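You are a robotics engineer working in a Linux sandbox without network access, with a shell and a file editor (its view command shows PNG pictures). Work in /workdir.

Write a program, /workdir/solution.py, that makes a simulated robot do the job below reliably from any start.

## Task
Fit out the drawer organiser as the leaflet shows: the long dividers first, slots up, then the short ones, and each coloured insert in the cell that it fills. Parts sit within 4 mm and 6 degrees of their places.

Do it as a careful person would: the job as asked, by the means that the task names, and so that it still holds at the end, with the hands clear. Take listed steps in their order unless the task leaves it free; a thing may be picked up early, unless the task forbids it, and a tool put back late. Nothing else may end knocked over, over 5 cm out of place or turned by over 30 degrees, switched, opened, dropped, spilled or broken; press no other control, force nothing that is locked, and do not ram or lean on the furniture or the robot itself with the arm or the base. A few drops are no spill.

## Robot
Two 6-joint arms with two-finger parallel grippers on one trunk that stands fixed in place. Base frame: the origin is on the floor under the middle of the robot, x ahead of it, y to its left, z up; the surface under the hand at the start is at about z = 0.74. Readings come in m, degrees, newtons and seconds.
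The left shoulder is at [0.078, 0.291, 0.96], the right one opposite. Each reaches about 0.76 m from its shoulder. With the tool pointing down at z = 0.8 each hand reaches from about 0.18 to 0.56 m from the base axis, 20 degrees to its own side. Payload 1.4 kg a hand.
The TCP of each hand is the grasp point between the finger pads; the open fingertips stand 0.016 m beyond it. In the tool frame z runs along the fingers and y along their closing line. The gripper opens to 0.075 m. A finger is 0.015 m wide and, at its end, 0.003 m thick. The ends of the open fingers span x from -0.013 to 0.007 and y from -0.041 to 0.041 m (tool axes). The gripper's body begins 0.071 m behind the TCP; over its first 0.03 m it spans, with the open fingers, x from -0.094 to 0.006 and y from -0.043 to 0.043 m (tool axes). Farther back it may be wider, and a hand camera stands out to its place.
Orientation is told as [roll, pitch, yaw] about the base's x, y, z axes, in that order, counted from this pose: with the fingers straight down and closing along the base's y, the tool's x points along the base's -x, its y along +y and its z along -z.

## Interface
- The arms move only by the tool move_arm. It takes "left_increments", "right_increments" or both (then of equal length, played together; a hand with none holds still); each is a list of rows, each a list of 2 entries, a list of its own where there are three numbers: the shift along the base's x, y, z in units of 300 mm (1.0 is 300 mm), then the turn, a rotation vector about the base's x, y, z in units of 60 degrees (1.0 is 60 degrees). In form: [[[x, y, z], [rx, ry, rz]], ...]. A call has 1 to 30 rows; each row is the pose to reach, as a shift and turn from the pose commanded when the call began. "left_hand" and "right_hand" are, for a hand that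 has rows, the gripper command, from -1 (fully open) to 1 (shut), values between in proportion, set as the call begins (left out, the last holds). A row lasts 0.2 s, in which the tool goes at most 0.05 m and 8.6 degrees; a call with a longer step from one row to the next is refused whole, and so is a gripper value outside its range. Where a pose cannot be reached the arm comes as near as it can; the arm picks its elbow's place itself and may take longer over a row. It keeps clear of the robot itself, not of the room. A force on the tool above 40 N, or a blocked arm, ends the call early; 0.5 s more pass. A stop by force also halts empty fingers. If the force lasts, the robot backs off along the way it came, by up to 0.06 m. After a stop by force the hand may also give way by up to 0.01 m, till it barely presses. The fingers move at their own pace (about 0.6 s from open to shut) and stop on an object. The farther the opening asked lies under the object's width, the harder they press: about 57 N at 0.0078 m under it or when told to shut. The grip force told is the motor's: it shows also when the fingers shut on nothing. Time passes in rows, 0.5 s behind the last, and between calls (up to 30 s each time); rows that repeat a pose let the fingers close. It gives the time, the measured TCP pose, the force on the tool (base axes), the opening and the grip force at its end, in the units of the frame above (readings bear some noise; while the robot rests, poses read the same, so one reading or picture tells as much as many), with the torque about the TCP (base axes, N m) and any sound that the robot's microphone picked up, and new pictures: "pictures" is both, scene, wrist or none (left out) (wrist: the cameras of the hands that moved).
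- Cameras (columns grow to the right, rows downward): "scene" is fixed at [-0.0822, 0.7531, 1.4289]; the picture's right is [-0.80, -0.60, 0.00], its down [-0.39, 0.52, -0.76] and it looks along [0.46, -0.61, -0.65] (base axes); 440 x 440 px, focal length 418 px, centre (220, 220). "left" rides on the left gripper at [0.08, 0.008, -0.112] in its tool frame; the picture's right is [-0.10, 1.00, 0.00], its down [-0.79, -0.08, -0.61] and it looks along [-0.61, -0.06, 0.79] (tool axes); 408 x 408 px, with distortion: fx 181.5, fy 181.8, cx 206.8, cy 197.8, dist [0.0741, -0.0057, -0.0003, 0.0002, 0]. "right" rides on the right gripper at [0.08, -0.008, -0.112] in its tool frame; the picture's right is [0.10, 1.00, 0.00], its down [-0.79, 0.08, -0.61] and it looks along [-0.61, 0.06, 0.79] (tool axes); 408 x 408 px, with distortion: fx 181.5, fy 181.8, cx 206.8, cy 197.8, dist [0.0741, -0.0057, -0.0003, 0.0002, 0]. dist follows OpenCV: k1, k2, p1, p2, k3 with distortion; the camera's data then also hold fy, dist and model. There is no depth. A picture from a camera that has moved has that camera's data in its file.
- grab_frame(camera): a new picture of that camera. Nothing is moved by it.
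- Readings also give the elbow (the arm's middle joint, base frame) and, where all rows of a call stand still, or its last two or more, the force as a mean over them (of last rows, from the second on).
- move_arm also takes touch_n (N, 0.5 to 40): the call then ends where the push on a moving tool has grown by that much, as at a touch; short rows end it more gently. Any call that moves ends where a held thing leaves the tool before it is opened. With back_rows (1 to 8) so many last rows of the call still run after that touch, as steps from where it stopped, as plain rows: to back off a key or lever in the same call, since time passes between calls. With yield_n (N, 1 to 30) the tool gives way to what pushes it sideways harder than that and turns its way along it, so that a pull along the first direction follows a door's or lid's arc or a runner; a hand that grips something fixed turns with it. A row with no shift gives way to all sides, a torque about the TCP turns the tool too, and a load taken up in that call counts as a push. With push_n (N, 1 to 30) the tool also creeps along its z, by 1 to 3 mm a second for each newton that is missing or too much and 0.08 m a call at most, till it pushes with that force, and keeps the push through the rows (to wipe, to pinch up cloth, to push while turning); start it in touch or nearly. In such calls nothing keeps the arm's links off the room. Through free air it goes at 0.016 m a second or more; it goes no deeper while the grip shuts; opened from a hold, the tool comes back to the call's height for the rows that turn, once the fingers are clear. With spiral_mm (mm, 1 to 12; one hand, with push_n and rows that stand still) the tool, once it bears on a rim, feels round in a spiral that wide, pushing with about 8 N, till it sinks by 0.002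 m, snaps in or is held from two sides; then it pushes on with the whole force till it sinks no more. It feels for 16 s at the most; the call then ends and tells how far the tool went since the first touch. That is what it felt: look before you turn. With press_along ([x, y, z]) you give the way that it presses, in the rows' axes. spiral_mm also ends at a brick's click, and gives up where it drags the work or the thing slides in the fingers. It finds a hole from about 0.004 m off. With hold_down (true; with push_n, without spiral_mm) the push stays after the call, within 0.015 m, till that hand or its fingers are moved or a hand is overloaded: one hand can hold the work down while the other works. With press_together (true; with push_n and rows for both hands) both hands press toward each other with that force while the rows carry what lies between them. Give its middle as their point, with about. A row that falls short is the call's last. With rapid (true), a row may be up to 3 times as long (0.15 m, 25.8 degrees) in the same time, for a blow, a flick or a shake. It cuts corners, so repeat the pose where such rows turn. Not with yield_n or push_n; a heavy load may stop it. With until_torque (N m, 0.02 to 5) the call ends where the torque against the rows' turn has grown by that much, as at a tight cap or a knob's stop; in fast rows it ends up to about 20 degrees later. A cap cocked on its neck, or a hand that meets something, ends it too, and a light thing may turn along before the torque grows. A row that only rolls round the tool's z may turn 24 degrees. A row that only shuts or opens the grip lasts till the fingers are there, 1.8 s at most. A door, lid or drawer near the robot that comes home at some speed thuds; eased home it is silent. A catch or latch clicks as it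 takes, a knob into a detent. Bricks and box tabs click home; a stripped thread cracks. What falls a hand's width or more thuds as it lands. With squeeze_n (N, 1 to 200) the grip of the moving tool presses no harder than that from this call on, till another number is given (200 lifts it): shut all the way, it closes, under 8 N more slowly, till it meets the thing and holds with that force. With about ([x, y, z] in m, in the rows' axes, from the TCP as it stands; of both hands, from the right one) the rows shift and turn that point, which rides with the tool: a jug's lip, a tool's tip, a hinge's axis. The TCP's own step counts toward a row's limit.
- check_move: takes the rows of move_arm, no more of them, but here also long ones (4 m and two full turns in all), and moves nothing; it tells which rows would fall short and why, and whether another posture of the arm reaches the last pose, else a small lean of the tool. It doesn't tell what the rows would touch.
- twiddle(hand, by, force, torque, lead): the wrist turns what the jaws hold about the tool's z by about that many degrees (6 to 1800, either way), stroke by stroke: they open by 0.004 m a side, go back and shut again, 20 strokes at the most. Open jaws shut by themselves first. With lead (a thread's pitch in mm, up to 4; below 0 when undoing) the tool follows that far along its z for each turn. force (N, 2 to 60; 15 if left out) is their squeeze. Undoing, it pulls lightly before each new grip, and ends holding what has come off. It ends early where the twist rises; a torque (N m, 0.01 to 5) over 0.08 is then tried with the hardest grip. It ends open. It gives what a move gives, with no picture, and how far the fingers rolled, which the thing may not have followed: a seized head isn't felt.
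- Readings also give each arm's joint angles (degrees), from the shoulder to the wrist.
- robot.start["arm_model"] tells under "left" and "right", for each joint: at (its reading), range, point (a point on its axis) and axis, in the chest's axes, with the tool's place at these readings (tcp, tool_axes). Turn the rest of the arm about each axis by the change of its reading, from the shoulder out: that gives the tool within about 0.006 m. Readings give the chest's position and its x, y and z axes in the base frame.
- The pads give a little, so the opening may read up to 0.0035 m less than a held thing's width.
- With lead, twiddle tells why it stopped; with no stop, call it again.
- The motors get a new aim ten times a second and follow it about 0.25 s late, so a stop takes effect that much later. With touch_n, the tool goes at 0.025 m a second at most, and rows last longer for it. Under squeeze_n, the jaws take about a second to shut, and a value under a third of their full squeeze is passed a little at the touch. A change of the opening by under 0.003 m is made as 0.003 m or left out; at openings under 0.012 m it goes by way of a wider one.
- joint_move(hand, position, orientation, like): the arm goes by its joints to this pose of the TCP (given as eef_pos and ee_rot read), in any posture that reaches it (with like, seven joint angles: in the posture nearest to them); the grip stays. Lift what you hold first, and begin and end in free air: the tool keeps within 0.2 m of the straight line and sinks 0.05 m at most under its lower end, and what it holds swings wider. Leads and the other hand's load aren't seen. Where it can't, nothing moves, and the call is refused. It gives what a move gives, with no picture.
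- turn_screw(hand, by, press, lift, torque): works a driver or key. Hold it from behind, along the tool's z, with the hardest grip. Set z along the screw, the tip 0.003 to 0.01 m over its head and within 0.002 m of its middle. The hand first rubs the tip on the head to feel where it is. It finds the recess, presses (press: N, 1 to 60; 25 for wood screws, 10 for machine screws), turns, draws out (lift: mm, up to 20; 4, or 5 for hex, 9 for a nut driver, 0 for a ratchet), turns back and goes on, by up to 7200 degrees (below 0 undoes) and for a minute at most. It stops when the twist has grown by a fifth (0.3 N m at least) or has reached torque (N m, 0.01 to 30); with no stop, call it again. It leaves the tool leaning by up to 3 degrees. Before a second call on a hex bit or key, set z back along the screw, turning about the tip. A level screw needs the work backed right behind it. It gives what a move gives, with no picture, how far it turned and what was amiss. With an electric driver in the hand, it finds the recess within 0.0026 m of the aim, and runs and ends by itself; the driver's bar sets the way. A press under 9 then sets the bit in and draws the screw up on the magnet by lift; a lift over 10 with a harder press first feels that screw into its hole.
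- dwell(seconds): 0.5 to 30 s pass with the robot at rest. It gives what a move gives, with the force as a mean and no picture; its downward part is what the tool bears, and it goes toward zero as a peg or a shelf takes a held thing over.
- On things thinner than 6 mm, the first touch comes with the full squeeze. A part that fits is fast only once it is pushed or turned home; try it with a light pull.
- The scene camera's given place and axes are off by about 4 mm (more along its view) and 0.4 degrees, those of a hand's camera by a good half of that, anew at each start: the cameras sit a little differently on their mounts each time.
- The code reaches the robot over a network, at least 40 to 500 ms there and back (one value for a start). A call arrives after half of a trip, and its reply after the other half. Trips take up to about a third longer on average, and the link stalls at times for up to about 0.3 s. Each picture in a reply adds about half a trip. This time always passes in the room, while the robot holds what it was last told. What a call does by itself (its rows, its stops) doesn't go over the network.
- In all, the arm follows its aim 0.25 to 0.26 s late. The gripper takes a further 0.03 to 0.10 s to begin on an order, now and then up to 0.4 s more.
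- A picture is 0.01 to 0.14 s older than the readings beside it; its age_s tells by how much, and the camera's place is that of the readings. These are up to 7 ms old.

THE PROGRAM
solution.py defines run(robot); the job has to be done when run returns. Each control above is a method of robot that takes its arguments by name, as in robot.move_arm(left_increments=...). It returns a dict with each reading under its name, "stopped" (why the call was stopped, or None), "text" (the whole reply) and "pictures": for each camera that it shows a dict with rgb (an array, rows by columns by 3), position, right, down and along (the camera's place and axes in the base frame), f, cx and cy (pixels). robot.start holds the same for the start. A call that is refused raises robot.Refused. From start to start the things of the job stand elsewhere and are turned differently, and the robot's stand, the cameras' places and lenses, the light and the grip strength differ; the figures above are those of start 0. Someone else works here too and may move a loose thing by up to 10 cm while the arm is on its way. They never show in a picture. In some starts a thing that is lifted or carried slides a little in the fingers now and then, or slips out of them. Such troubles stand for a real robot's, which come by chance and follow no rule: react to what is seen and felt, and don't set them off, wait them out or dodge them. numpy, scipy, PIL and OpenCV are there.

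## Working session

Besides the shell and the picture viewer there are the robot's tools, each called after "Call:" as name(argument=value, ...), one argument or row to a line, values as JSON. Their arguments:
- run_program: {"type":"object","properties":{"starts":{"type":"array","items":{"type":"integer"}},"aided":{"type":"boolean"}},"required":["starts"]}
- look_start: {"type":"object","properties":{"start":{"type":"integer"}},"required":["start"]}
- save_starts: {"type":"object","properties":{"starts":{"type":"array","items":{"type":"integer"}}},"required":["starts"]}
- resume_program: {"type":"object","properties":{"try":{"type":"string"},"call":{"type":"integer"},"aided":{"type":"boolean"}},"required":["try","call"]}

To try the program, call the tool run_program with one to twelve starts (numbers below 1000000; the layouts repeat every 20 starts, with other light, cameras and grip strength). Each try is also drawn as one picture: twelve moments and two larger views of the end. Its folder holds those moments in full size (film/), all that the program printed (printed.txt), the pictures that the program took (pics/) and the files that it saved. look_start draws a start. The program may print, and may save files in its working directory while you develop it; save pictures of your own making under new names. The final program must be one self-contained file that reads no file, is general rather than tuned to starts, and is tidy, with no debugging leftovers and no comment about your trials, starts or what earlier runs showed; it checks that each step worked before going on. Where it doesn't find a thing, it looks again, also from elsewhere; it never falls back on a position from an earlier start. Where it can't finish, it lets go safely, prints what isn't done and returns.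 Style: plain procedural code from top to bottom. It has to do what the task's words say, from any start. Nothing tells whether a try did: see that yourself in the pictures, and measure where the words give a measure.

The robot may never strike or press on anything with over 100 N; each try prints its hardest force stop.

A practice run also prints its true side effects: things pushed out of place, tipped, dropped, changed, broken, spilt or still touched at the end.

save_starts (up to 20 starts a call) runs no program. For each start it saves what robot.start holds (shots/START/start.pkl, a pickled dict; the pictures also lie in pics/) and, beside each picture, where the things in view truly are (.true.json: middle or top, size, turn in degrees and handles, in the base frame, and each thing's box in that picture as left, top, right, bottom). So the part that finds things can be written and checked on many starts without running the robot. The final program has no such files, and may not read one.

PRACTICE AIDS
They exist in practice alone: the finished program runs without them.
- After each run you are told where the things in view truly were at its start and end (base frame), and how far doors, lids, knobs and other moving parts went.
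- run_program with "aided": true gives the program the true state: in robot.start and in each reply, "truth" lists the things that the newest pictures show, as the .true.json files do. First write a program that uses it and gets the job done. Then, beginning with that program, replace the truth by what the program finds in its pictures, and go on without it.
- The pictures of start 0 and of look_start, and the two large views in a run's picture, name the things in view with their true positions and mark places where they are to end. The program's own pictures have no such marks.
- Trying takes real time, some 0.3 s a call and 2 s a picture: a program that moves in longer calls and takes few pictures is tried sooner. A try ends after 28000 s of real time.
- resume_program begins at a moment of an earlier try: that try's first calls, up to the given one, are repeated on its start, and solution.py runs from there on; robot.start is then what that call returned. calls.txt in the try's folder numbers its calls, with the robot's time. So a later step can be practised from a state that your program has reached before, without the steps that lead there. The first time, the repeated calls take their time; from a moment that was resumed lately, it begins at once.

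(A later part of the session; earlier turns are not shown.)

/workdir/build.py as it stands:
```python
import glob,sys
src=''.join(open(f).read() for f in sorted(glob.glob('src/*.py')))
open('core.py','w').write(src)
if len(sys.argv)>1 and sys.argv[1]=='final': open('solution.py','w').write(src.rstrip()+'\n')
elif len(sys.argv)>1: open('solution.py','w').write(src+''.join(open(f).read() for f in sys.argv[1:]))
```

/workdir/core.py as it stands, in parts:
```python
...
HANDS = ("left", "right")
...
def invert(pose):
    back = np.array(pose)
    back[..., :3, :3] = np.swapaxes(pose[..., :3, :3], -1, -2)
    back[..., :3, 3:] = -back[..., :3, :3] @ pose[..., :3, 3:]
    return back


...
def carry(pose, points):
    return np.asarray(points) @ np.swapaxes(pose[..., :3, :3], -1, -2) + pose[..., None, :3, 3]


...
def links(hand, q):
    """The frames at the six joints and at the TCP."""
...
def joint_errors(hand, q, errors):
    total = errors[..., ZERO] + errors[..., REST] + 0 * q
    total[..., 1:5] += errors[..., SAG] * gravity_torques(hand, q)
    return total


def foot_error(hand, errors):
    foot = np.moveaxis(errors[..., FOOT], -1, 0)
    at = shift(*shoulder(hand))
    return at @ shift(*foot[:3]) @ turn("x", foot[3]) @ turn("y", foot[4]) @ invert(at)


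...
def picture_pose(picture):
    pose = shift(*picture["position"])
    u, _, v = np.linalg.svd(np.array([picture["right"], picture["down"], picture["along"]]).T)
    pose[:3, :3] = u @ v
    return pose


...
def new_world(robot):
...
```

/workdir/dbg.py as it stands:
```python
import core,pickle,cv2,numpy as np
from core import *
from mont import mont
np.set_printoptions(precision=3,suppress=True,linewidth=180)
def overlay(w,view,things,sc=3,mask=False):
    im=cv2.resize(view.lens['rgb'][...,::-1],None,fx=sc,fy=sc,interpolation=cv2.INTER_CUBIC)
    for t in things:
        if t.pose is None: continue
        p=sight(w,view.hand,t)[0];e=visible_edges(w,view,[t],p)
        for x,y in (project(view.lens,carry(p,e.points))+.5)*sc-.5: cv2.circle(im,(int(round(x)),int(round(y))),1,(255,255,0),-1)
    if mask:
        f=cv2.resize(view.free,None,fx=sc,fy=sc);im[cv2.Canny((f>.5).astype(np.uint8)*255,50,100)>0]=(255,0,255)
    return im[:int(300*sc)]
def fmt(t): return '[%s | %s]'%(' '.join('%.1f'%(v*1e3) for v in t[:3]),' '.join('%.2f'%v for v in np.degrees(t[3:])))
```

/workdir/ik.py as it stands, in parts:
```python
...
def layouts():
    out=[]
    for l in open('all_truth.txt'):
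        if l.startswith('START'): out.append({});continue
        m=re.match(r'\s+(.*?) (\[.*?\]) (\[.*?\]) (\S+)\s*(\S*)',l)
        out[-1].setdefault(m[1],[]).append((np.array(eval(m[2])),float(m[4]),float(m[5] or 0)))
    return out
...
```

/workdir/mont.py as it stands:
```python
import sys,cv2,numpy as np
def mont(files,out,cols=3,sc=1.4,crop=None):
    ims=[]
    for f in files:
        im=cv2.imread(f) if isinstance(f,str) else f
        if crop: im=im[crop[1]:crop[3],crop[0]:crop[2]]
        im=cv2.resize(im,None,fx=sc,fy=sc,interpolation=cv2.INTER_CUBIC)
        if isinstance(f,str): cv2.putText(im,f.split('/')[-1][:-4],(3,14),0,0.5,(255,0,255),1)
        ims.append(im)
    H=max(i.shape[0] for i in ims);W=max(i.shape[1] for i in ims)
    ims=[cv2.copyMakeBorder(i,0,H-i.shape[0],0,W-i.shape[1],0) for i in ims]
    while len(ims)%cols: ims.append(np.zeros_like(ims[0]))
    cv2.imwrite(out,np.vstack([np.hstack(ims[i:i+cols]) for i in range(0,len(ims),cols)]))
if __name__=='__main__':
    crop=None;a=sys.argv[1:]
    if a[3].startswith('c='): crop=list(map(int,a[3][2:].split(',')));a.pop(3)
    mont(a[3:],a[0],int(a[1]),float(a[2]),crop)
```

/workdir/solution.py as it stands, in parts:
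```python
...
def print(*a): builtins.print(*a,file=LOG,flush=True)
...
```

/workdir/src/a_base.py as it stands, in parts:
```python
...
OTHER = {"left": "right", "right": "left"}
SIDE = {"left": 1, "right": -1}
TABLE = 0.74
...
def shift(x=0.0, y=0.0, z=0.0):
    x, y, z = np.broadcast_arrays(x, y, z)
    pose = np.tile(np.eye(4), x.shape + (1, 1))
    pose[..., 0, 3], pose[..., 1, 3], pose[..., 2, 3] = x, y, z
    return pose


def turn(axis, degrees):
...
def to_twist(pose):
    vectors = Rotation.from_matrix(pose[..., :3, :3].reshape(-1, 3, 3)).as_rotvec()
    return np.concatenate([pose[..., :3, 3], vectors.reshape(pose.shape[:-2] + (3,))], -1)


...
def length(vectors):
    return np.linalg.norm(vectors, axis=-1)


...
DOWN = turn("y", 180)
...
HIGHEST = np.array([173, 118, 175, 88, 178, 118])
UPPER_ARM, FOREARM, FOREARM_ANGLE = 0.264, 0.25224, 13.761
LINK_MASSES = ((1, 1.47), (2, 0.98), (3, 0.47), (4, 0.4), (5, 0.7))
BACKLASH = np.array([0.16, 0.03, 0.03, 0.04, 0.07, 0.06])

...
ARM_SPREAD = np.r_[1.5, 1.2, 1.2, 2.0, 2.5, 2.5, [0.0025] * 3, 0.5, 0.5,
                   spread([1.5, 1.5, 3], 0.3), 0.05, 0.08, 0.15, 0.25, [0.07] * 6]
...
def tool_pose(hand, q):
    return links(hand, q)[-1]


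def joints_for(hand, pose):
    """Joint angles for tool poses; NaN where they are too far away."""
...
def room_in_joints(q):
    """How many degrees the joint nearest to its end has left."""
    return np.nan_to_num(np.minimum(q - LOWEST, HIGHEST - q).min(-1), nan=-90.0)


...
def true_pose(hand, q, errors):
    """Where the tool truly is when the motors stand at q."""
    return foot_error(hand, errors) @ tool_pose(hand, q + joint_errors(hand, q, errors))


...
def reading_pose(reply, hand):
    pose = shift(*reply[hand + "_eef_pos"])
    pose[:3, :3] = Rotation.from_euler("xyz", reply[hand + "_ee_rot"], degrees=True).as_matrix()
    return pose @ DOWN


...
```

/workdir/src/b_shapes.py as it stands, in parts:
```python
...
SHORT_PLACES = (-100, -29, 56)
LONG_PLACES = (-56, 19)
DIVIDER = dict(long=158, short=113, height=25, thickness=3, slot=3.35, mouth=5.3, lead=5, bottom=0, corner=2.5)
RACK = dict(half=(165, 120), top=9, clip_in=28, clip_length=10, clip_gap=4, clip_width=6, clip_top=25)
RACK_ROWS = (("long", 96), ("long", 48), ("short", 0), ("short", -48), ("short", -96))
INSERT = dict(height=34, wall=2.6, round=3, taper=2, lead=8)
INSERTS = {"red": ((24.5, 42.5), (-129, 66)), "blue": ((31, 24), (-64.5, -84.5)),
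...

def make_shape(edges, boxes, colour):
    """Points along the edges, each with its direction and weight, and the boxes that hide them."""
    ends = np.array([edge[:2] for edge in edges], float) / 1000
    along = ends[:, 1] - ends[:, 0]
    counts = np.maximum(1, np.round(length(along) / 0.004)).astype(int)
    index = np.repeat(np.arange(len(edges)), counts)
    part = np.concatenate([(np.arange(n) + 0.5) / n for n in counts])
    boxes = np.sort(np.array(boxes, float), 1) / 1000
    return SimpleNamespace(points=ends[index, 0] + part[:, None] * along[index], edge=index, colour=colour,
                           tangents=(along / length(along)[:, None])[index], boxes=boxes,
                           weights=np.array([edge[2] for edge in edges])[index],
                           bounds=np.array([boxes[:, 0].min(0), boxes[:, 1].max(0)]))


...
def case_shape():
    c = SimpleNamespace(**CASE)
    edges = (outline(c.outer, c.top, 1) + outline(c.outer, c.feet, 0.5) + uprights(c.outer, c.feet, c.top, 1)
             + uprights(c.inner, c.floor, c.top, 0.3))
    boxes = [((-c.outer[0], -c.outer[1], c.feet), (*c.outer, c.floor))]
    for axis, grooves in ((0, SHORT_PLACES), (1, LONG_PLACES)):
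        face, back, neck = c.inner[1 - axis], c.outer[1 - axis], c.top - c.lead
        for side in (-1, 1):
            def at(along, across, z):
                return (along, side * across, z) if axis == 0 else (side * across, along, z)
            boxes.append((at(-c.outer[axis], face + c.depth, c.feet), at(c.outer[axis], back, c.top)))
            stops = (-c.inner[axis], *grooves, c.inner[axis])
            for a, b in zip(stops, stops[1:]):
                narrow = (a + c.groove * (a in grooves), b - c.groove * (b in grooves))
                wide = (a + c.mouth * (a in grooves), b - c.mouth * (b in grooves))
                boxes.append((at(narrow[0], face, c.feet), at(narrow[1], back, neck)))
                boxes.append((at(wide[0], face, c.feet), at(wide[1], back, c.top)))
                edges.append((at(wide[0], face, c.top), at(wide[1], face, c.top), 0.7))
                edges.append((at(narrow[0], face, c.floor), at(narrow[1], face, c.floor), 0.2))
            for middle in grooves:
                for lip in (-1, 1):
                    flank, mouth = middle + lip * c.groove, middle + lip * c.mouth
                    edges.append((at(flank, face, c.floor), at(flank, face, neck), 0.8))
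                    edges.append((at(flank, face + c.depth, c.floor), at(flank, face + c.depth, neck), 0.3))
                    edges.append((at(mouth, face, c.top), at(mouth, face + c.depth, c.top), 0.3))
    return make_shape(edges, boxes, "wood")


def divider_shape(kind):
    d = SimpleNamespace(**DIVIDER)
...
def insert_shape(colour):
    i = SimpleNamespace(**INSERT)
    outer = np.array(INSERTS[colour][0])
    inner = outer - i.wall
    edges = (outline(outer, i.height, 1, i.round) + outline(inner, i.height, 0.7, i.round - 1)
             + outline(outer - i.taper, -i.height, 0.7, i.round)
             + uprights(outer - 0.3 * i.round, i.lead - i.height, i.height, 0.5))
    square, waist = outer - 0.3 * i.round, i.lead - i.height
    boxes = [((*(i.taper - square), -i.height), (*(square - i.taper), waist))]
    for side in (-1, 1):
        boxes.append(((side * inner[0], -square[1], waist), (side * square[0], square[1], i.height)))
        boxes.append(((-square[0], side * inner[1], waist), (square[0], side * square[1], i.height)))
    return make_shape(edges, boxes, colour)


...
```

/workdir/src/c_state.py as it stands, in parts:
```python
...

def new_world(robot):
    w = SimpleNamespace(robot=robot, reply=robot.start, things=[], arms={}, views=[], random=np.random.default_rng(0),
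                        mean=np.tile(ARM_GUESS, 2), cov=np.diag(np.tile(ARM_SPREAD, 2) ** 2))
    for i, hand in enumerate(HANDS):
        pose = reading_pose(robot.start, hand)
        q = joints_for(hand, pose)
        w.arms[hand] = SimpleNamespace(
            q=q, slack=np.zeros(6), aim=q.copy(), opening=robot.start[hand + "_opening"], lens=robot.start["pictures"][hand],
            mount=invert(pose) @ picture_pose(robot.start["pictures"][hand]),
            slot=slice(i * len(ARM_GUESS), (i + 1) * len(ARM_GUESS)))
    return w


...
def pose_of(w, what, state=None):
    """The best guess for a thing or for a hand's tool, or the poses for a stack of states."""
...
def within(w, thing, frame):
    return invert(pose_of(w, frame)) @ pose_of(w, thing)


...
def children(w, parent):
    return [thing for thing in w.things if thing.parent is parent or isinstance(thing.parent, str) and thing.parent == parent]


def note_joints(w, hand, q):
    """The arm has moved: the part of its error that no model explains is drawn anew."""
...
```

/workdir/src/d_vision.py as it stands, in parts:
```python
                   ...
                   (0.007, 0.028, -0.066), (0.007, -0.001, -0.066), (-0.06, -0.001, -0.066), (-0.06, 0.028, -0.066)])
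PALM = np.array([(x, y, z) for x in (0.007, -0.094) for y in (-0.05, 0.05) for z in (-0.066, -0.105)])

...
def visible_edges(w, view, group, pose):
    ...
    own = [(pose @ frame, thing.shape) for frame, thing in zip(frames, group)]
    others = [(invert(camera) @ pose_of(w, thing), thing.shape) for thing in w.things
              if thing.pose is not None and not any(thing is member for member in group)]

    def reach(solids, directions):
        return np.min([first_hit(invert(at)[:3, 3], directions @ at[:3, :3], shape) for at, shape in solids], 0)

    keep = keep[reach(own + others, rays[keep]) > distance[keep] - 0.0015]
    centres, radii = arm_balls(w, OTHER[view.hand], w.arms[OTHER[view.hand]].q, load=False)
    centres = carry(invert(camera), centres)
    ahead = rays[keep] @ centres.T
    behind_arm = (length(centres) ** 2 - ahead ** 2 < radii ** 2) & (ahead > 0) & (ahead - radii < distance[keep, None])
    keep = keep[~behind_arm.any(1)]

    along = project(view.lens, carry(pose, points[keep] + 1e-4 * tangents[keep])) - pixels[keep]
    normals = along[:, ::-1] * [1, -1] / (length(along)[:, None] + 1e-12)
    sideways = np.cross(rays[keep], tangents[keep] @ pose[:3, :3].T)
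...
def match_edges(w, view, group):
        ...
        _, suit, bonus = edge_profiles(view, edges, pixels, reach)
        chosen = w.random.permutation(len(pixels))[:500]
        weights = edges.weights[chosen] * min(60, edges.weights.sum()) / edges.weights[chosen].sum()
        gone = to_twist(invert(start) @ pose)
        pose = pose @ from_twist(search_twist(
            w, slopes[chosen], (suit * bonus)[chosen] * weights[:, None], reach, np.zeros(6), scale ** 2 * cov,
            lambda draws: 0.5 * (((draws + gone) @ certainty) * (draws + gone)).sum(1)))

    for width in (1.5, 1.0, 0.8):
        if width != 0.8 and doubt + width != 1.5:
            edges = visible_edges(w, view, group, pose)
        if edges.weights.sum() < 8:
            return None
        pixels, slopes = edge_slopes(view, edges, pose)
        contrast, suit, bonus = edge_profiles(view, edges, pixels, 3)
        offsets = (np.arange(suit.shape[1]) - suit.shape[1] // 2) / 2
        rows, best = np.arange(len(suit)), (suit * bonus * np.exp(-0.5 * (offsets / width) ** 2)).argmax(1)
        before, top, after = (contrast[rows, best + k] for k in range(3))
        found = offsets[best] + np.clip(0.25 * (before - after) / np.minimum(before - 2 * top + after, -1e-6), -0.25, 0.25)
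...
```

```bash
cd /workdir; sed -i 's/taper=2, lead=8/taper=2.2, lead=4/; s/corner=2.5/corner=2/' src/b_shapes.py; python3 - <<'E'
from ik import layouts
import numpy as np,json,glob
L=layouts()
for i,l in enumerate(L if isinstance(L,list) else L.values()):
    f=lambda n:' '.join('%.3f %.3f %4.0f'%(c[0],c[1],y) for c,y,t in l.get(n,[]))
    (c,y,_),=l['bamboo case'];a=np.radians(y);far=c[0]+abs(np.cos(a))*.165+abs(np.sin(a))*.12
    print(i,'case',f('bamboo case'),'far %.3f'%far,'| leaf',f('leaflet'),'| rack',f('divider board'),'| bin',f('bin board'))
for s in(0,1,2):
  for t in json.load(open(glob.glob(f'shots/{s}/pics/*scene.true.json')[0])):
    if isinstance(t,dict) and t['name'] in('leaflet','bin board'):print(t)
E
python3 mont.py v/a.png 4 1.0 $(for i in 1 2 5 7 9 12 15 18; do ls shots/$i/pics/*scene.png; done)
```

```text
0 case 0.383 0.053  -89 far 0.506 | leaf 0.722 0.057  -90 | rack 0.421 0.400  -99 | bin 0.424 -0.250  -92
1 case 0.466 -0.138  -94 far 0.597 | leaf  | rack 0.419 0.198  -95 | bin 0.444 -0.481  -81
2 case 0.572 -0.169    0 far 0.737 | leaf  | rack 0.541 0.219  -87 | bin 
3 case 0.414 -0.024  -92 far 0.540 | leaf  | rack 0.410 0.313  -83 | bin 0.444 -0.374  -80
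4 case 0.402 0.073   -5 far 0.577 | leaf  | rack 0.402 0.397  -90 | bin 0.402 -0.267  -83
5 case 0.428 -0.035   85 far 0.562 | leaf  | rack 0.423 0.310  -83 | bin 0.425 -0.354  -93
6 case 0.520 0.041 -174 far 0.697 | leaf  | rack 0.521 0.335  -85 | bin 0.556 -0.294  -76
7 case 0.461 -0.054 -172 far 0.641 | leaf  | rack 0.478 0.290  -94 | bin 0.473 -0.361 -104
8 case 0.524 -0.088  -94 far 0.655 | leaf  | rack 0.444 0.226  -88 | bin 0.458 -0.428  -85
9 case 0.395 0.009   11 far 0.580 | leaf  | rack 0.410 0.340 -107 | bin 0.444 -0.342  -97
10 case 0.556 -0.174   -4 far 0.729 | leaf  | rack 0.554 0.218  -98 | bin 
11 case 0.404 -0.096 -178 far 0.573 | leaf  | rack 0.433 0.235  -92 | bin 0.406 -0.419 -107
12 case 0.504 -0.035  -93 far 0.632 | leaf  | rack 0.479 0.288  -91 | bin 0.442 -0.384  -87
13 case 0.478 -0.021  -87 far 0.606 | leaf 0.725 -0.036  -89 | rack 0.416 0.314  -92 | bin 0.428 -0.351  -94
14 case 0.534 0.069  -92 far 0.660 | leaf  | rack 0.481 0.412  -90 | bin 0.503 -0.242  -96
15 case 0.507 -0.033  -82 far 0.649 | leaf  | rack 0.534 0.302  -89 | bin 0.499 -0.371 -102
16 case 0.451 -0.124  -88 far 0.577 | leaf  | rack 0.453 0.206  -92 | bin 0.469 -0.450 -100
17 case 0.574 0.077  -91 far 0.697 | leaf  | rack 0.508 0.406  -87 | bin 0.503 -0.245  -80
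18 case 0.426 0.031  -90 far 0.546 | leaf 0.687 -0.011  -82 | rack 0.422 0.360  -93 | bin 0.377 -0.306  -93
19 case 0.498 -0.037   81 far 0.642 | leaf  | rack 0.461 0.306  -84 | bin 0.455 -0.369  -94
```

View /workdir/v/a.png

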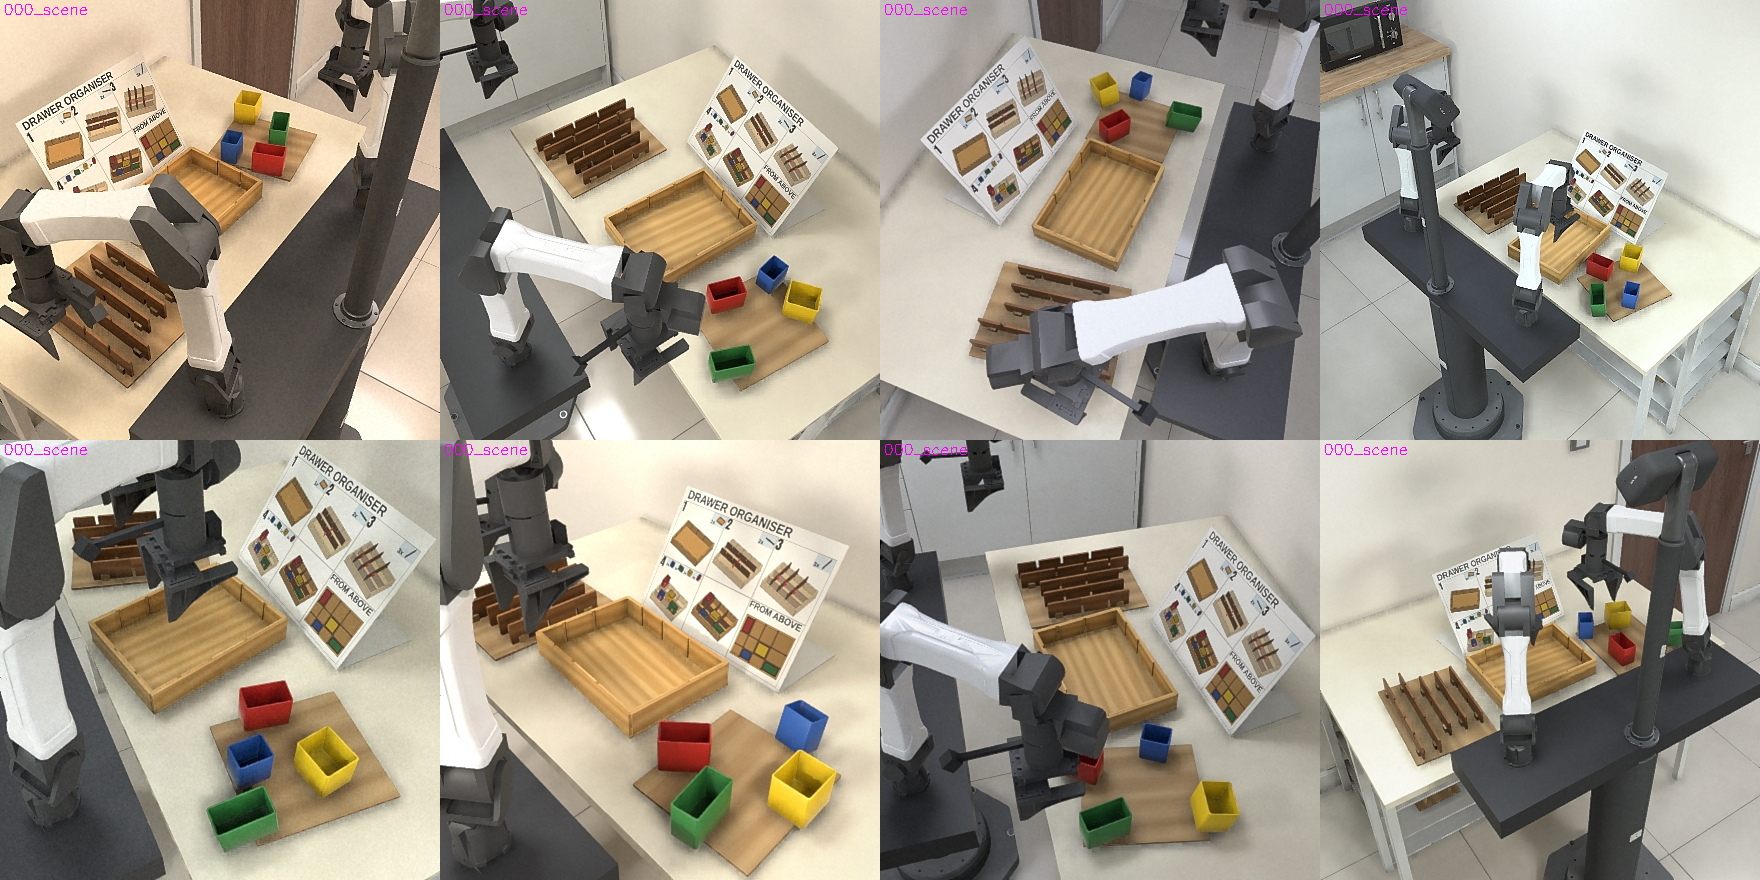

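```bash
cd /workdir; cat > src/e_body.py <<'E'
# ---------------------------------------------------------------- keeping clear

# Balls (x, y, z, radius in mm) that cover a finger, the rest of the hand, and the links behind it.
FINGER_BALLS = np.array([(-8, 2, 11, 5), (2, 2, 11, 5), (-12, 3, -2, 7), (0, 3, -2, 7), (-22, 6, -20, 10), (-4, 6, -20, 10),
                         (-33, 9, -38, 12), (-7, 9, -38, 12), (-47, 13, -56, 15), (-9, 13, -56, 15)]) / 1000
HAND_BALLS = np.array([(x, y, -88, 22) for x in (-76, -44, -12) for y in (-28, 28)]
                      + [(-44, 0, -120, 38), (-44, 0, -165, 45), (10, 0, -130, 14), (35, 0, -128, 12), (58, 0, -126, 12),
                         (86, 0, -122, 27)]) / 1000
LINK_BALLS = {1: np.array([(0, 0, z, 52) for z in (0, 90, 175)]) / 1000,
              2: np.array([(0, 0, 0, 55), (45, 0, 50, 52), (105, 0, 60, 42), (160, 0, 60, 40), (205, 0, 60, 40),
                           (245, 0, 60, 48)]) / 1000,
              3: np.array([(35, 0, -30, 38), (55, 0, -74, 42)]) / 1000}


def hand_balls(opening):
    finger = FINGER_BALLS + [0, opening / 2, 0, 0]
    return np.vstack([finger, finger * [1, -1, 1, 1], HAND_BALLS])


def arm_balls(w, hand, q, opening):
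    """Centres and radii for an arm whose motors stand at q: first the hand's, then the links'."""
    errors = w.mean[w.arms[hand].slot]
    frames = [foot_error(hand, errors) @ frame for frame in links(hand, q + joint_errors(hand, q, errors))]
    sets = {6: hand_balls(opening), **LINK_BALLS}
    return (np.concatenate([carry(frames[k], balls[:, :3]) for k, balls in sets.items()], -2),
            np.concatenate([balls[:, 3] for balls in sets.values()]))
E
python3 build.py; cat > t5.py <<'E'
from dbg import *
ims=[]
for s in (1,5,9,15):
    st=pickle.load(open(f'shots/{s}/start.pkl','rb'));w=new_world(SimpleNamespace(start=st));p=st['pictures']['scene']
    sc=2;im=cv2.resize(p['rgb'][...,::-1],None,fx=sc,fy=sc,interpolation=cv2.INTER_CUBIC)
    for h in HANDS:
        c,r=arm_balls(w,h,w.arms[h].q,.075);c=carry(invert(picture_pose(p)),c)
        for (x,y,z),rr in zip(c,r): cv2.circle(im,(int((x/z*p['f']+p['cx'])*sc),int((y/z*p['f']+p['cy'])*sc)),int(rr/z*p['f']*sc),(255,0,255),1)
    pts=np.array([(x,y,z) for x in(-.1,.0,.1,.15) for y in np.arange(-.45,.46,.15) for z in(.895,)]+[(-.03,0,z) for z in np.arange(.9,1.5,.05)]);c=carry(invert(picture_pose(p)),pts)
    for x,y,z in c: cv2.circle(im,(int((x/z*p['f']+p['cx'])*sc),int((y/z*p['f']+p['cy'])*sc)),2,(0,255,0),-1)
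    ims.append(im)
mont(ims,'v/a.png',2,1)
E
python3 t5.py
```

```text
(no output)
```

View /workdir/v/a.png

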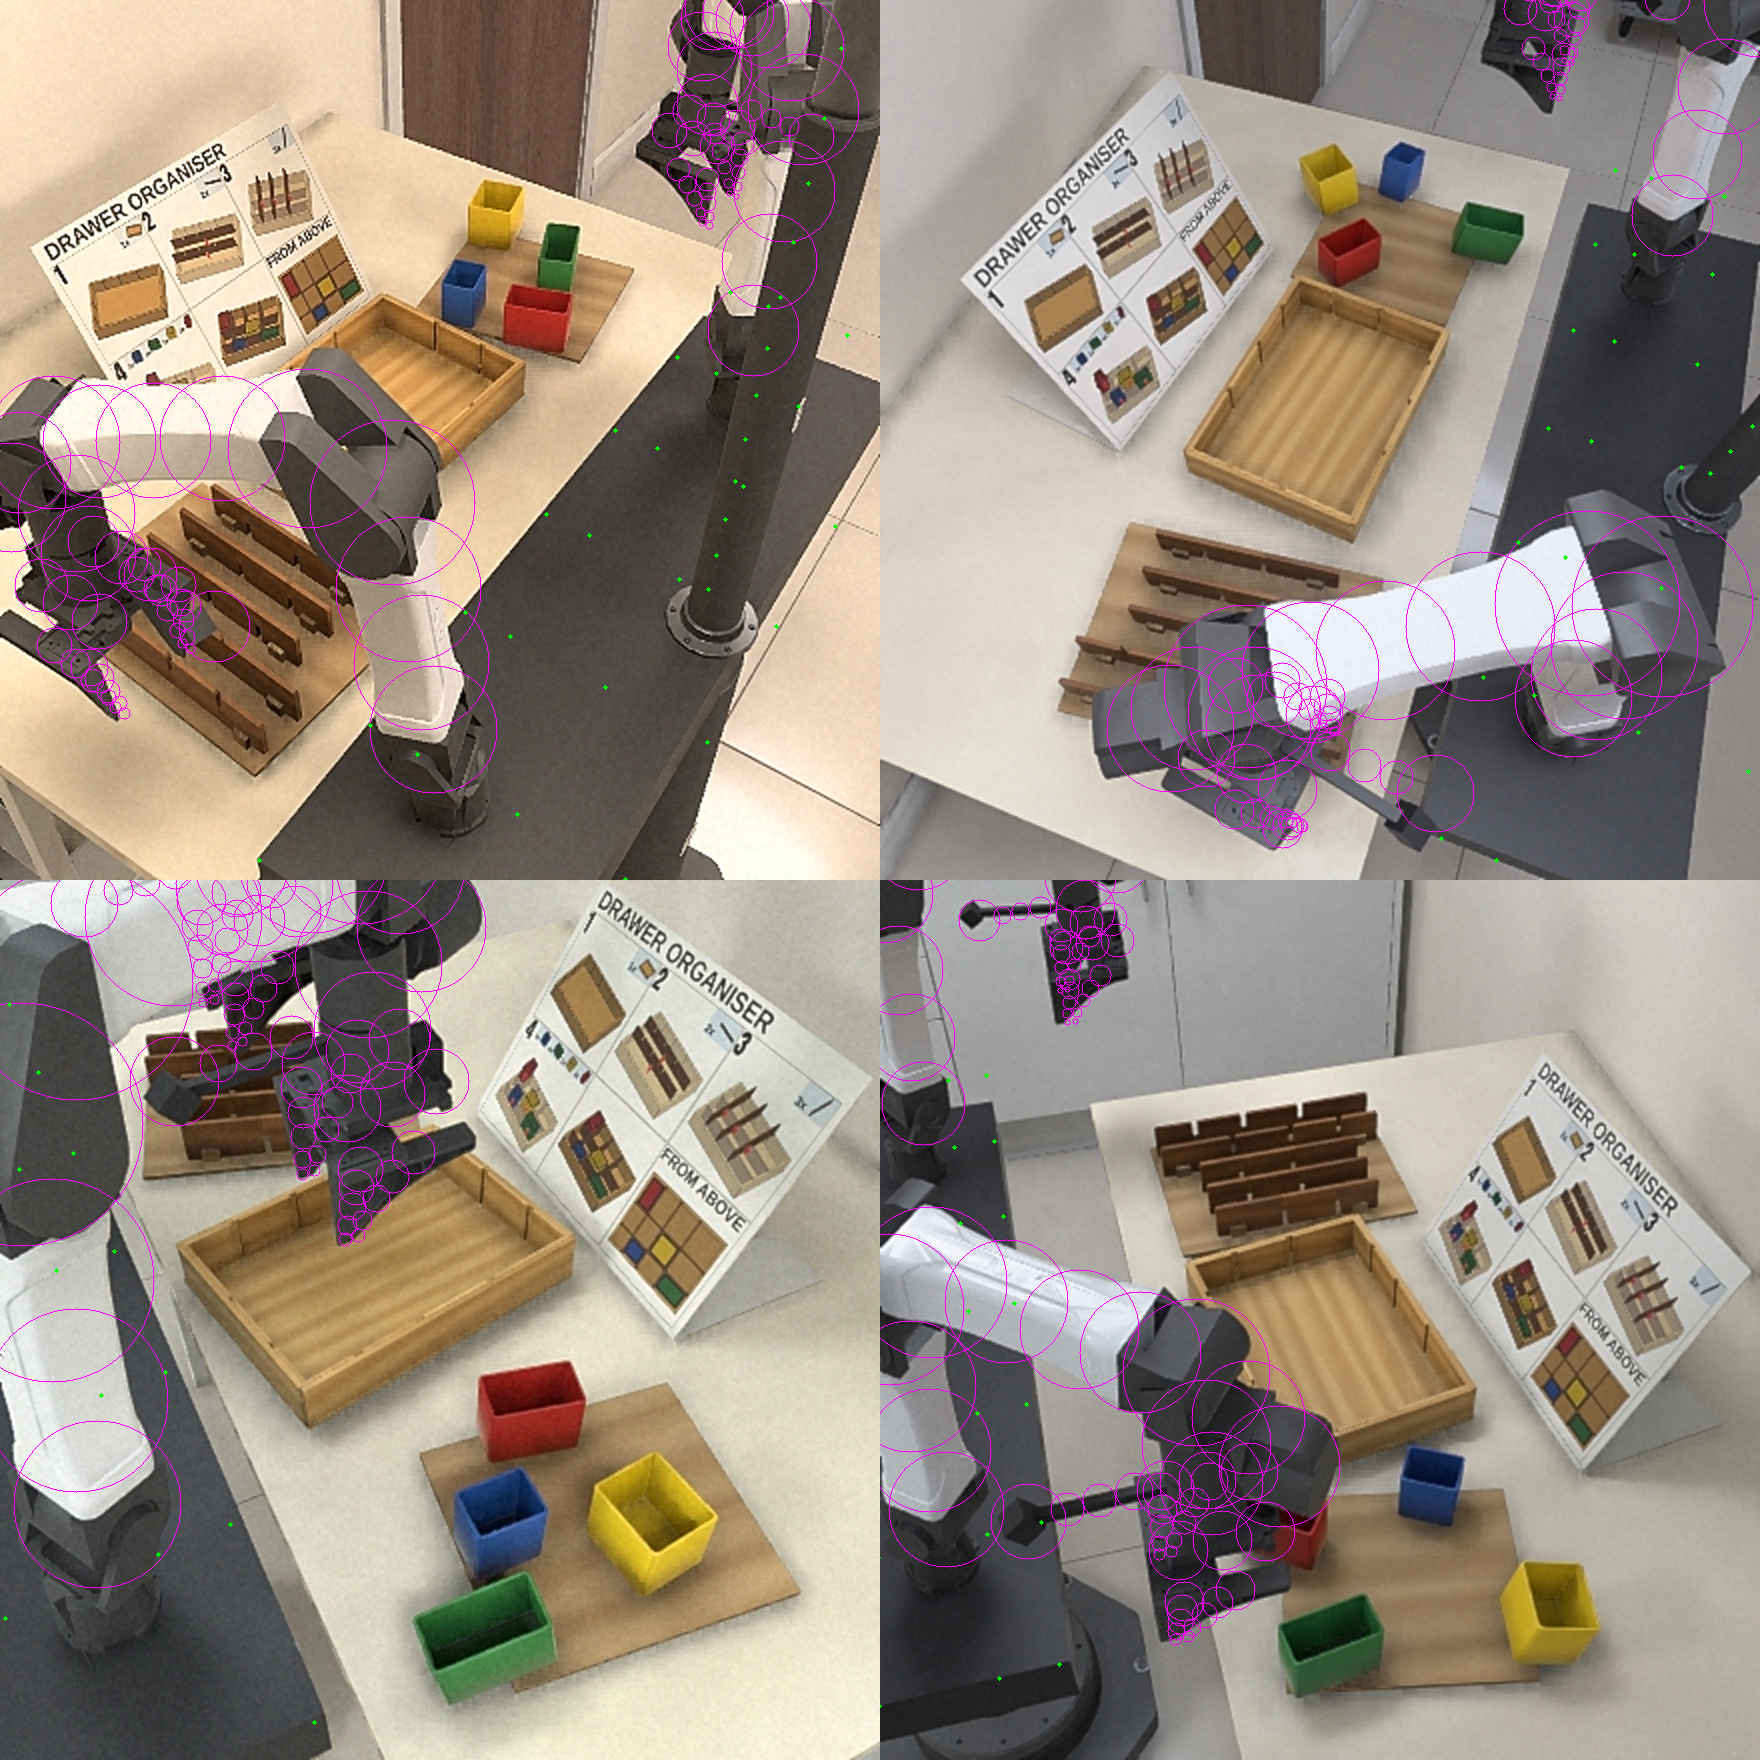

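```bash
cd /workdir; python3 - <<'E'
s=open('src/e_body.py').read()
s=s.replace("(-47, 13, -56, 15), (-9, 13, -56, 15)]) / 1000","(-47, 13, -56, 15), (-9, 13, -56, 15),\n                         (-82, 11, -76, 15)]) / 1000")
s=s[:s.index('def arm_balls')]
s+='''def arm_balls(w, hand, q, opening):
    """Centres and radii for an arm whose motors stand at q: first the hand's, then the links'."""
    errors = w.mean[w.arms[hand].slot]
    frames = [foot_error(hand, errors) @ frame for frame in links(hand, q + joint_errors(hand, q, errors))]
    sets = {6: hand_balls(opening), **LINK_BALLS}
    return (np.concatenate([carry(frames[k], balls[:, :3]) for k, balls in sets.items()], -2),
            np.concatenate([balls[:, 3] for balls in sets.values()]))


def ball_gap(first, second):
    """The narrowest gap between two sets of balls."""
    (a, a_radii), (b, b_radii) = first, second
    squares = (a * a).sum(-1)[..., :, None] + (b * b).sum(-1)[..., None, :] - 2 * a @ np.swapaxes(b, -1, -2)
    return (np.sqrt(np.maximum(squares, 0)) - a_radii[:, None] - b_radii).min((-1, -2))


def box_gap(balls, solids):
    """The narrowest gap between balls and solids, each a pose with boxes; no more than 0.05 m is told."""
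    centres, radii = balls[0], np.broadcast_to(balls[1], balls[0].shape[:-1])
    gaps = np.full(radii.shape, 0.05)
    for pose, boxes in solids:
        local = (centres - pose[:3, 3]) @ pose[:3, :3]
        near = (np.maximum(boxes[:, 0].min(0) - local, local - boxes[:, 1].max(0)).max(-1) < radii + gaps)
        beyond = np.maximum(boxes[:, 0] - local[near][:, None], local[near][:, None] - boxes[:, 1])
        distance = length(np.maximum(beyond, 0)) + np.minimum(beyond.max(-1), 0)
        gaps[near] = np.minimum(gaps[near], distance.min(-1) - radii[near])
    return gaps.min(-1)


def surroundings(w, but=()):
    """The furniture and every thing that has been found, as solids."""
    return w.furniture + [(pose_of(w, thing), thing.shape.hull) for thing in w.things
                          if thing.pose is not None and not any(thing is other for other in but)]


def part_balls(part, poses):
    return carry(poses, part.shape.skin), np.full(len(part.shape.skin), 0.003)


def clearance(w, hand, q, opening=None):
    """How near an arm, with what it holds, comes to anything when its motors stand at q."""
    arm, other = w.arms[hand], w.arms[OTHER[hand]]
    load = children(w, hand)
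    centres, radii = arm_balls(w, hand, q, arm.opening if opening is None else opening)
    count = len(hand_balls(0))
    upper_arm = centres[..., count:count + len(LINK_BALLS[1]), :], radii[count:count + len(LINK_BALLS[1])]
    groups = [(centres[..., :count, :], radii[:count])]
    groups += [part_balls(part, true_pose(hand, q, w.mean[arm.slot]) @ within(w, part, hand)) for part in load]
    gaps = [ball_gap(balls, upper_arm) for balls in groups]
    groups.append((centres[..., count + 1:, :], radii[count + 1:]))
    solids, other_arm = surroundings(w, but=load), arm_balls(w, OTHER[hand], other.q, other.opening)
    return np.min(gaps + [np.minimum(box_gap(balls, solids), ball_gap(balls, other_arm)) for balls in groups], 0)


def find_path(w, hand, goal, margin=0.025):
    """Joint angles to pass on a clear way to the goal, or None."""
    start = w.arms[hand].q
    at_ends = np.minimum(clearance(w, hand, np.array([start, goal])) - 0.002, margin)

    def is_clear(a, b):
        steps = np.linspace(a, b, 2 + int(np.abs(b - a).max() / 2.5))
        from_ends = np.abs(steps[:, None] - [start, goal]).max(-1)
        needed = np.minimum(margin, (at_ends + 0.0006 * np.maximum(from_ends - 4, 0)).min(1))
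        return (clearance(w, hand, steps) >= needed).all()

    if is_clear(start, goal):
        return [goal]
    vias = np.vstack([start + w.random.uniform(0, 1, (300, 1)) * (goal - start) + w.random.normal(0, scale, (300, 6))
                      for scale in (8, 16, 32)] + [HOME + w.random.normal(0, 15, (100, 6))])
    vias = vias[room_in_joints(vias) > 5]
    vias = vias[clearance(w, hand, vias) > margin]
    vias = vias[np.argsort(length(vias - start) + length(vias - goal))]
    from_start, to_goal = [], []
    for via in np.vstack([vias[:30], vias[30::6]]):
        if is_clear(start, via):
            from_start.append(via)
            if is_clear(via, goal):
                return [via, goal]
        elif is_clear(via, goal):
            to_goal.append(via)
    pairs = sorted(((a, b) for a in from_start[:12] for b in to_goal[:12]), key=lambda pair: length(pair[0] - pair[1]))
    return next(([a, b, goal] for a, b in pairs if is_clear(a, b)), None)


'''
open('src/e_body.py','w').write(s)

s=open('src/a_base.py').read()
s=s.replace("UPPER_ARM, FOREARM,","HOME = np.array([0, 2, 105, 62, 90, 0])\nUPPER_ARM, FOREARM,")
s=s.replace("BACKLASH = ","DEAD_BAND = np.array([0.25, 0.9, 0.5, 0.5, 0.55, 0.45])\nBACKLASH = ")
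open('src/a_base.py','w').write(s)

s=open('src/b_shapes.py').read()
s=s.replace('''def make_shape(edges, boxes, colour):
    """Points along the edges, each with its direction and weight, and the boxes that hide them."""''','''def make_shape(edges, boxes, hull, colour):
    """Weighted points along the edges, the boxes that hide them, and fewer boxes to keep clear of."""''')
s=s.replace('''    boxes = np.sort(np.array(boxes, float), 1) / 1000
    return SimpleNamespace(points=ends[index, 0] + part[:, None] * along[index], edge=index, colour=colour,
                           tangents=(along / length(along)[:, None])[index], boxes=boxes,
                           weights=np.array([edge[2] for edge in edges])[index],
                           bounds=np.array([boxes[:, 0].min(0), boxes[:, 1].max(0)]))
''','''    boxes, hull = (np.sort(np.array(some, float), 1) / 1000 for some in (boxes, hull))
    bounds = np.array([boxes[:, 0].min(0), boxes[:, 1].max(0)])
    ticks = [np.linspace(low + 0.003, high - 0.003, 1 + round((high - low) / 0.025)) for low, high in bounds.T]
    return SimpleNamespace(points=ends[index, 0] + part[:, None] * along[index], edge=index, colour=colour,
                           tangents=(along / length(along)[:, None])[index], boxes=boxes, hull=hull, bounds=bounds,
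                           weights=np.array([edge[2] for edge in edges])[index],
                           skin=np.stack(np.meshgrid(*ticks), -1).reshape(-1, 3))
''')
s=s.replace('''    for axis, grooves in ((0, SHORT_PLACES)''','''    hull = list(boxes)
    for axis, grooves in ((0, SHORT_PLACES)''')
s=s.replace('''            stops = (-c.inner[axis]''','''            hull.append((at(-c.outer[axis], face, c.feet), at(c.outer[axis], back, c.top)))
            stops = (-c.inner[axis]''')
s=s.replace('''    return make_shape(edges, boxes, "wood")


def divider_shape''','''    return make_shape(edges, boxes, hull, "wood")


def divider_shape''')
s=s.replace('''    return make_shape(edges, boxes, "wood")


def rack_shape''','''    return make_shape(edges, boxes, [((-half, -d.thickness, -top), (half, d.thickness, top))], "wood")


def rack_shape''')
s=s.replace('''    return make_shape(edges, boxes, "wood")


def insert_shape''','''    return make_shape(edges, boxes, boxes[:1], "wood")


def insert_shape''')
s=s.replace("return make_shape(edges, boxes, colour)","return make_shape(edges, boxes, boxes, colour)")
open('src/b_shapes.py','w').write(s)

s=open('src/c_state.py').read()
s=s.replace('''np.diag(np.tile(ARM_SPREAD, 2) ** 2))
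''','''np.diag(np.tile(ARM_SPREAD, 2) ** 2),
                        furniture=[(np.eye(4), np.array([box])) for box in (TABLE_TOP, SLAB, MAST)])
''')
s=s.replace('''def new_world''','''TABLE_TOP = ((0.1, -1.0, 0.5), (1.2, 1.0, TABLE))
SLAB = ((-0.2, -0.45, 0.8), (0.145, 0.45, 0.897))
MAST = ((-0.07, -0.04, 0.8), (0.02, 0.04, 1.6))


def new_world''',1)
s=s.replace("aim=q.copy(), ","aim=q.copy(), way=np.zeros(6), ")
open('src/c_state.py','w').write(s)
s=open('src/d_vision.py').read()
s=s.replace("w.arms[OTHER[view.hand]].q, load=False)","w.arms[OTHER[view.hand]].q, w.arms[OTHER[view.hand]].opening)")
s=s.replace('''    for width in (1.5, 1.0, 0.8):
        if width != 0.8 and doubt + width != 1.5:
''','''    for width in (1.5, 1.0, 0.8):
        if width >= 1:
''')
s=s.replace("for x in (0.007, -0.094) for y in (-0.05, 0.05) for z in (-0.066, -0.105)","for x in (0.008, -0.094) for y in (-0.055, 0.055) for z in (-0.064, -0.105)")
open('src/d_vision.py','w').write(s)
E
cat > src/f_motion.py <<'E'
# ---------------------------------------------------------------- moving

def note(w, reply):
    w.reply = reply
    for hand in HANDS:
        w.arms[hand].opening = reply[hand + "_opening"]
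        note_joints(w, hand, joints_for(hand, reading_pose(reply, hand)))


def in_rows(hand, aims, pace):
    """Cut a path of joint angles into rows that begin and end gently."""
    fine = np.vstack([np.linspace(a, b, 40) for a, b in zip(aims, aims[1:])])
    poses = tool_pose(hand, fine)
    steps = to_twist(invert(poses[:-1]) @ poses[1:])
    cost = np.maximum.reduce([length(steps[:, :3]) / 0.04, np.degrees(length(steps[:, 3:])) / 7,
                              np.abs(np.diff(fine, axis=0)).max(1) / 8])
    gone = np.r_[0, np.cumsum(cost + 1e-9)] / pace
    count = int(np.ceil(gone[-1] + min(1.5, 2 * gone[-1])))
    speeds = np.minimum(1, 0.4 * np.minimum(np.arange(count) + 1.5, count - np.arange(count)))
    marks = gone[-1] * np.cumsum(speeds) / speeds.sum()
    return np.stack([np.interp(marks, gone, joint) for joint in fine.T], -1)


def play(w, hand, aims, **options):
    """Command these joint angles row by row; False if the robot cut the move short."""
    arm = w.arms[hand]
    for first in range(0, len(aims), 22):
        before, poses = tool_pose(hand, arm.aim), tool_pose(hand, aims[first:first + 22])
        shifts = (poses[:, :3, 3] - before[:3, 3]) / 0.3
        turns = np.degrees(to_twist(poses @ invert(before))[:, 3:]) / 60
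        reply = w.robot.move_arm(**{hand + "_increments": np.stack([shifts, turns], 1).tolist()}, **options)
        cut_short = reply["stopped"] or "out of reach" in reply["text"]
        arm.aim = joints_for(hand, reading_pose(reply, hand)) if cut_short else aims[first:first + 22][-1]
        note(w, reply)
        if cut_short:
            arm.way = np.zeros(6)
            return False
    return True


def follow(w, hand, path, pace=1.0, lead=0.7):
    """Take the motors along a path; each joint's command leads it by most of its dead band."""
    arm = w.arms[hand]
    rows = in_rows(hand, [arm.q + arm.slack, *path], pace)
    ahead, at, aims = arm.aim - arm.q - arm.slack, arm.q + arm.slack, []
    for row in rows:
        moving = np.abs(row - at) > 0.05
        arm.way = np.where(moving, np.sign(row - at), arm.way)
        ahead = np.where(moving, arm.way * (lead * DEAD_BAND + BACKLASH), ahead)
        at = np.where(moving, row, at)
        aims.append(row + ahead)
    return play(w, hand, np.array(aims))
E
python3 build.py
cat > dev_common.py <<'E'


# ---- dev only
import pickle, builtins, time
LOG=open('log.txt','w')
def say(*a): builtins.print(*a,file=LOG,flush=True)
np.set_printoptions(precision=2,suppress=True,linewidth=200)
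E
cat > dev_settle.py <<'E'
def run(robot):
    w=new_world(robot);rec=[];rng=np.random.default_rng(1)
    def nudge(h,goal,mode):
        a=w.arms[h];e=goal-a.q
        act=np.abs(e)>np.array([.04,.05,.05,.08,.1,.12])
        same=np.sign(e)==a.way
        aim=np.where(act,np.where(same,a.aim+e,goal+np.sign(e)*DEAD_BAND*.6),a.aim)
        a.way=np.where(act,np.sign(e),a.way)
        if mode==0: rows=[aim]
        elif mode==1: rows=[a.aim+(aim-a.aim)*k/3 for k in(1,2,3)]
        else: rows=[aim,aim,aim]
        play(w,h,np.array(rows))
    for h in HANDS:
        follow(w,h,[HOME])
    for n in range(18):
        h=HANDS[n//9];s=SIDE[h];mode=n%3
        if n==9: follow(w,'left',[HOME])
        while True:
            P=shift(rng.uniform(.33,.45),s*rng.uniform(0,.2),rng.uniform(.89,.92))@turn('z',-s*rng.choice([0,90])+rng.uniform(-10,10))@turn('y',rng.uniform(-30,0))@DOWN
            q=joints_for(h,P)
            if room_in_joints(q)>10:break
        follow(w,h,[joints_for(h,shift(z=.02)@P)])
        for dz in(0,-.008):
            g=joints_for(h,shift(z=dz)@P)
            follow(w,h,[g],pace=.25)
            out=[]
            for k in range(5):
                a=w.arms[h];rec.append((n,h,mode,dz,k,g,a.aim.copy(),a.q.copy(),a.way.copy(),np.delete(w.reply[h+'_joint angles'],2)))
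                d=carry(tool_pose(h,a.q),[[.13,0,0],[-.13,0,0]])-carry(tool_pose(h,g),[[.13,0,0],[-.13,0,0]])
                out.append(length(d[:,:2]).max()*1e3)
                if k<4:nudge(h,g,mode)
            say(n,h,mode,dz,np.array(out))
    r=robot.grab_frame(camera='left');say(list(r),r['text'])
    pickle.dump(rec,open('rec.pkl','wb'))
E
python3 build.py dev_common.py dev_settle.py
```

```text
(no output)
```

Call:
run_program(
  starts=[0,3],
)

```text
start 0: the program ran to its end; ended at 258 s after 202 calls; force stops 0; side effects: none; picture: runs/007_start0/film.png
truly, at the start (base frame, m): bamboo case middle [0.383, 0.053, 0.769], turned -89.0 degrees; long divider middle [0.437, 0.495, 0.774], turned -9.0 degrees; long divider middle [0.429, 0.447, 0.774], turned 171.0 degrees; short divider middle [0.421, 0.4, 0.774], turned -9.0 degrees; short divider middle [0.413, 0.353, 0.774], turned -9.0 degrees; short divider middle [0.405, 0.305, 0.774], turned 171.0 degrees; red insert middle [0.388, -0.225, 0.783], turned -133.0 degrees; yellow insert middle [0.538, -0.366, 0.783], turned 140.0 degrees; green insert middle [0.381, -0.341, 0.783], turned 123.0 degrees; blue insert middle [0.565, -0.217, 0.78], turned 82.0 degrees; bin board middle [0.424, -0.25, 0.744], turned -92.0 degrees; divider board middle [0.421, 0.4, 0.752], turned -99.0 degrees; leaflet middle [0.722, 0.057, 0.873], turned -90.0 degrees
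truly, at the end (base frame, m): bamboo case middle [0.383, 0.053, 0.769], turned -89.0 degrees; long divider middle [0.437, 0.495, 0.774], turned -9.0 degrees; long divider middle [0.429, 0.447, 0.774], turned 171.0 degrees; short divider middle [0.421, 0.4, 0.774], turned -9.0 degrees; short divider middle [0.413, 0.353, 0.774], turned -9.0 degrees; short divider middle [0.405, 0.305, 0.774], turned 171.0 degrees; red insert middle [0.388, -0.225, 0.783], turned -133.0 degrees; yellow insert middle [0.538, -0.366, 0.783], turned 140.0 degrees; green insert middle [0.381, -0.341, 0.783], turned 123.0 degrees; blue insert middle [0.565, -0.217, 0.78], turned 82.0 degrees; bin board middle [0.424, -0.25, 0.744], turned -92.0 degrees; divider board middle [0.421, 0.4, 0.752], turned -99.0 degrees; leaflet middle [0.722, 0.057, 0.873], turned -90.0 degrees

start 3: the program ran to its end; ended at 262 s after 202 calls; force stops 0; side effects: none; picture: runs/007_start3/film.png
truly, at the start (base frame, m): bamboo case middle [0.414, -0.024, 0.769], turned -92.0 degrees; long divider middle [0.399, 0.408, 0.774], turned 7.0 degrees; long divider middle [0.405, 0.361, 0.774], turned -173.0 degrees; short divider middle [0.41, 0.313, 0.774], turned 7.0 degrees; short divider middle [0.416, 0.265, 0.774], turned 7.0 degrees; short divider middle [0.421, 0.218, 0.774], turned -173.0 degrees; red insert middle [0.407, -0.355, 0.783], turned -172.0 degrees; yellow insert middle [0.538, -0.363, 0.783], turned 46.0 degrees; green insert middle [0.288, -0.454, 0.778], turned -56.0 degrees; blue insert middle [0.512, -0.259, 0.783], turned -17.0 degrees; bin board middle [0.444, -0.374, 0.744], turned -80.0 degrees; divider board middle [0.41, 0.313, 0.752], turned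 -83.0 degrees
truly, at the end (base frame, m): bamboo case middle [0.414, -0.024, 0.769], turned -92.0 degrees; long divider middle [0.399, 0.408, 0.774], turned 7.0 degrees; long divider middle [0.405, 0.361, 0.774], turned -173.0 degrees; short divider middle [0.41, 0.313, 0.774], turned 7.0 degrees; short divider middle [0.416, 0.265, 0.774], turned 7.0 degrees; short divider middle [0.421, 0.218, 0.774], turned -173.0 degrees; red insert middle [0.407, -0.355, 0.783], turned -172.0 degrees; yellow insert middle [0.538, -0.363, 0.783], turned 46.0 degrees; green insert middle [0.288, -0.454, 0.778], turned -56.0 degrees; blue insert middle [0.512, -0.259, 0.783], turned -17.0 degrees; divider board middle [0.41, 0.313, 0.752], turned -83.0 degrees; bin board middle [0.444, -0.374, 0.744], turned -80.0 degrees; leaflet middle [0.715, -0.03, 0.873], turned -86.0 degrees
```

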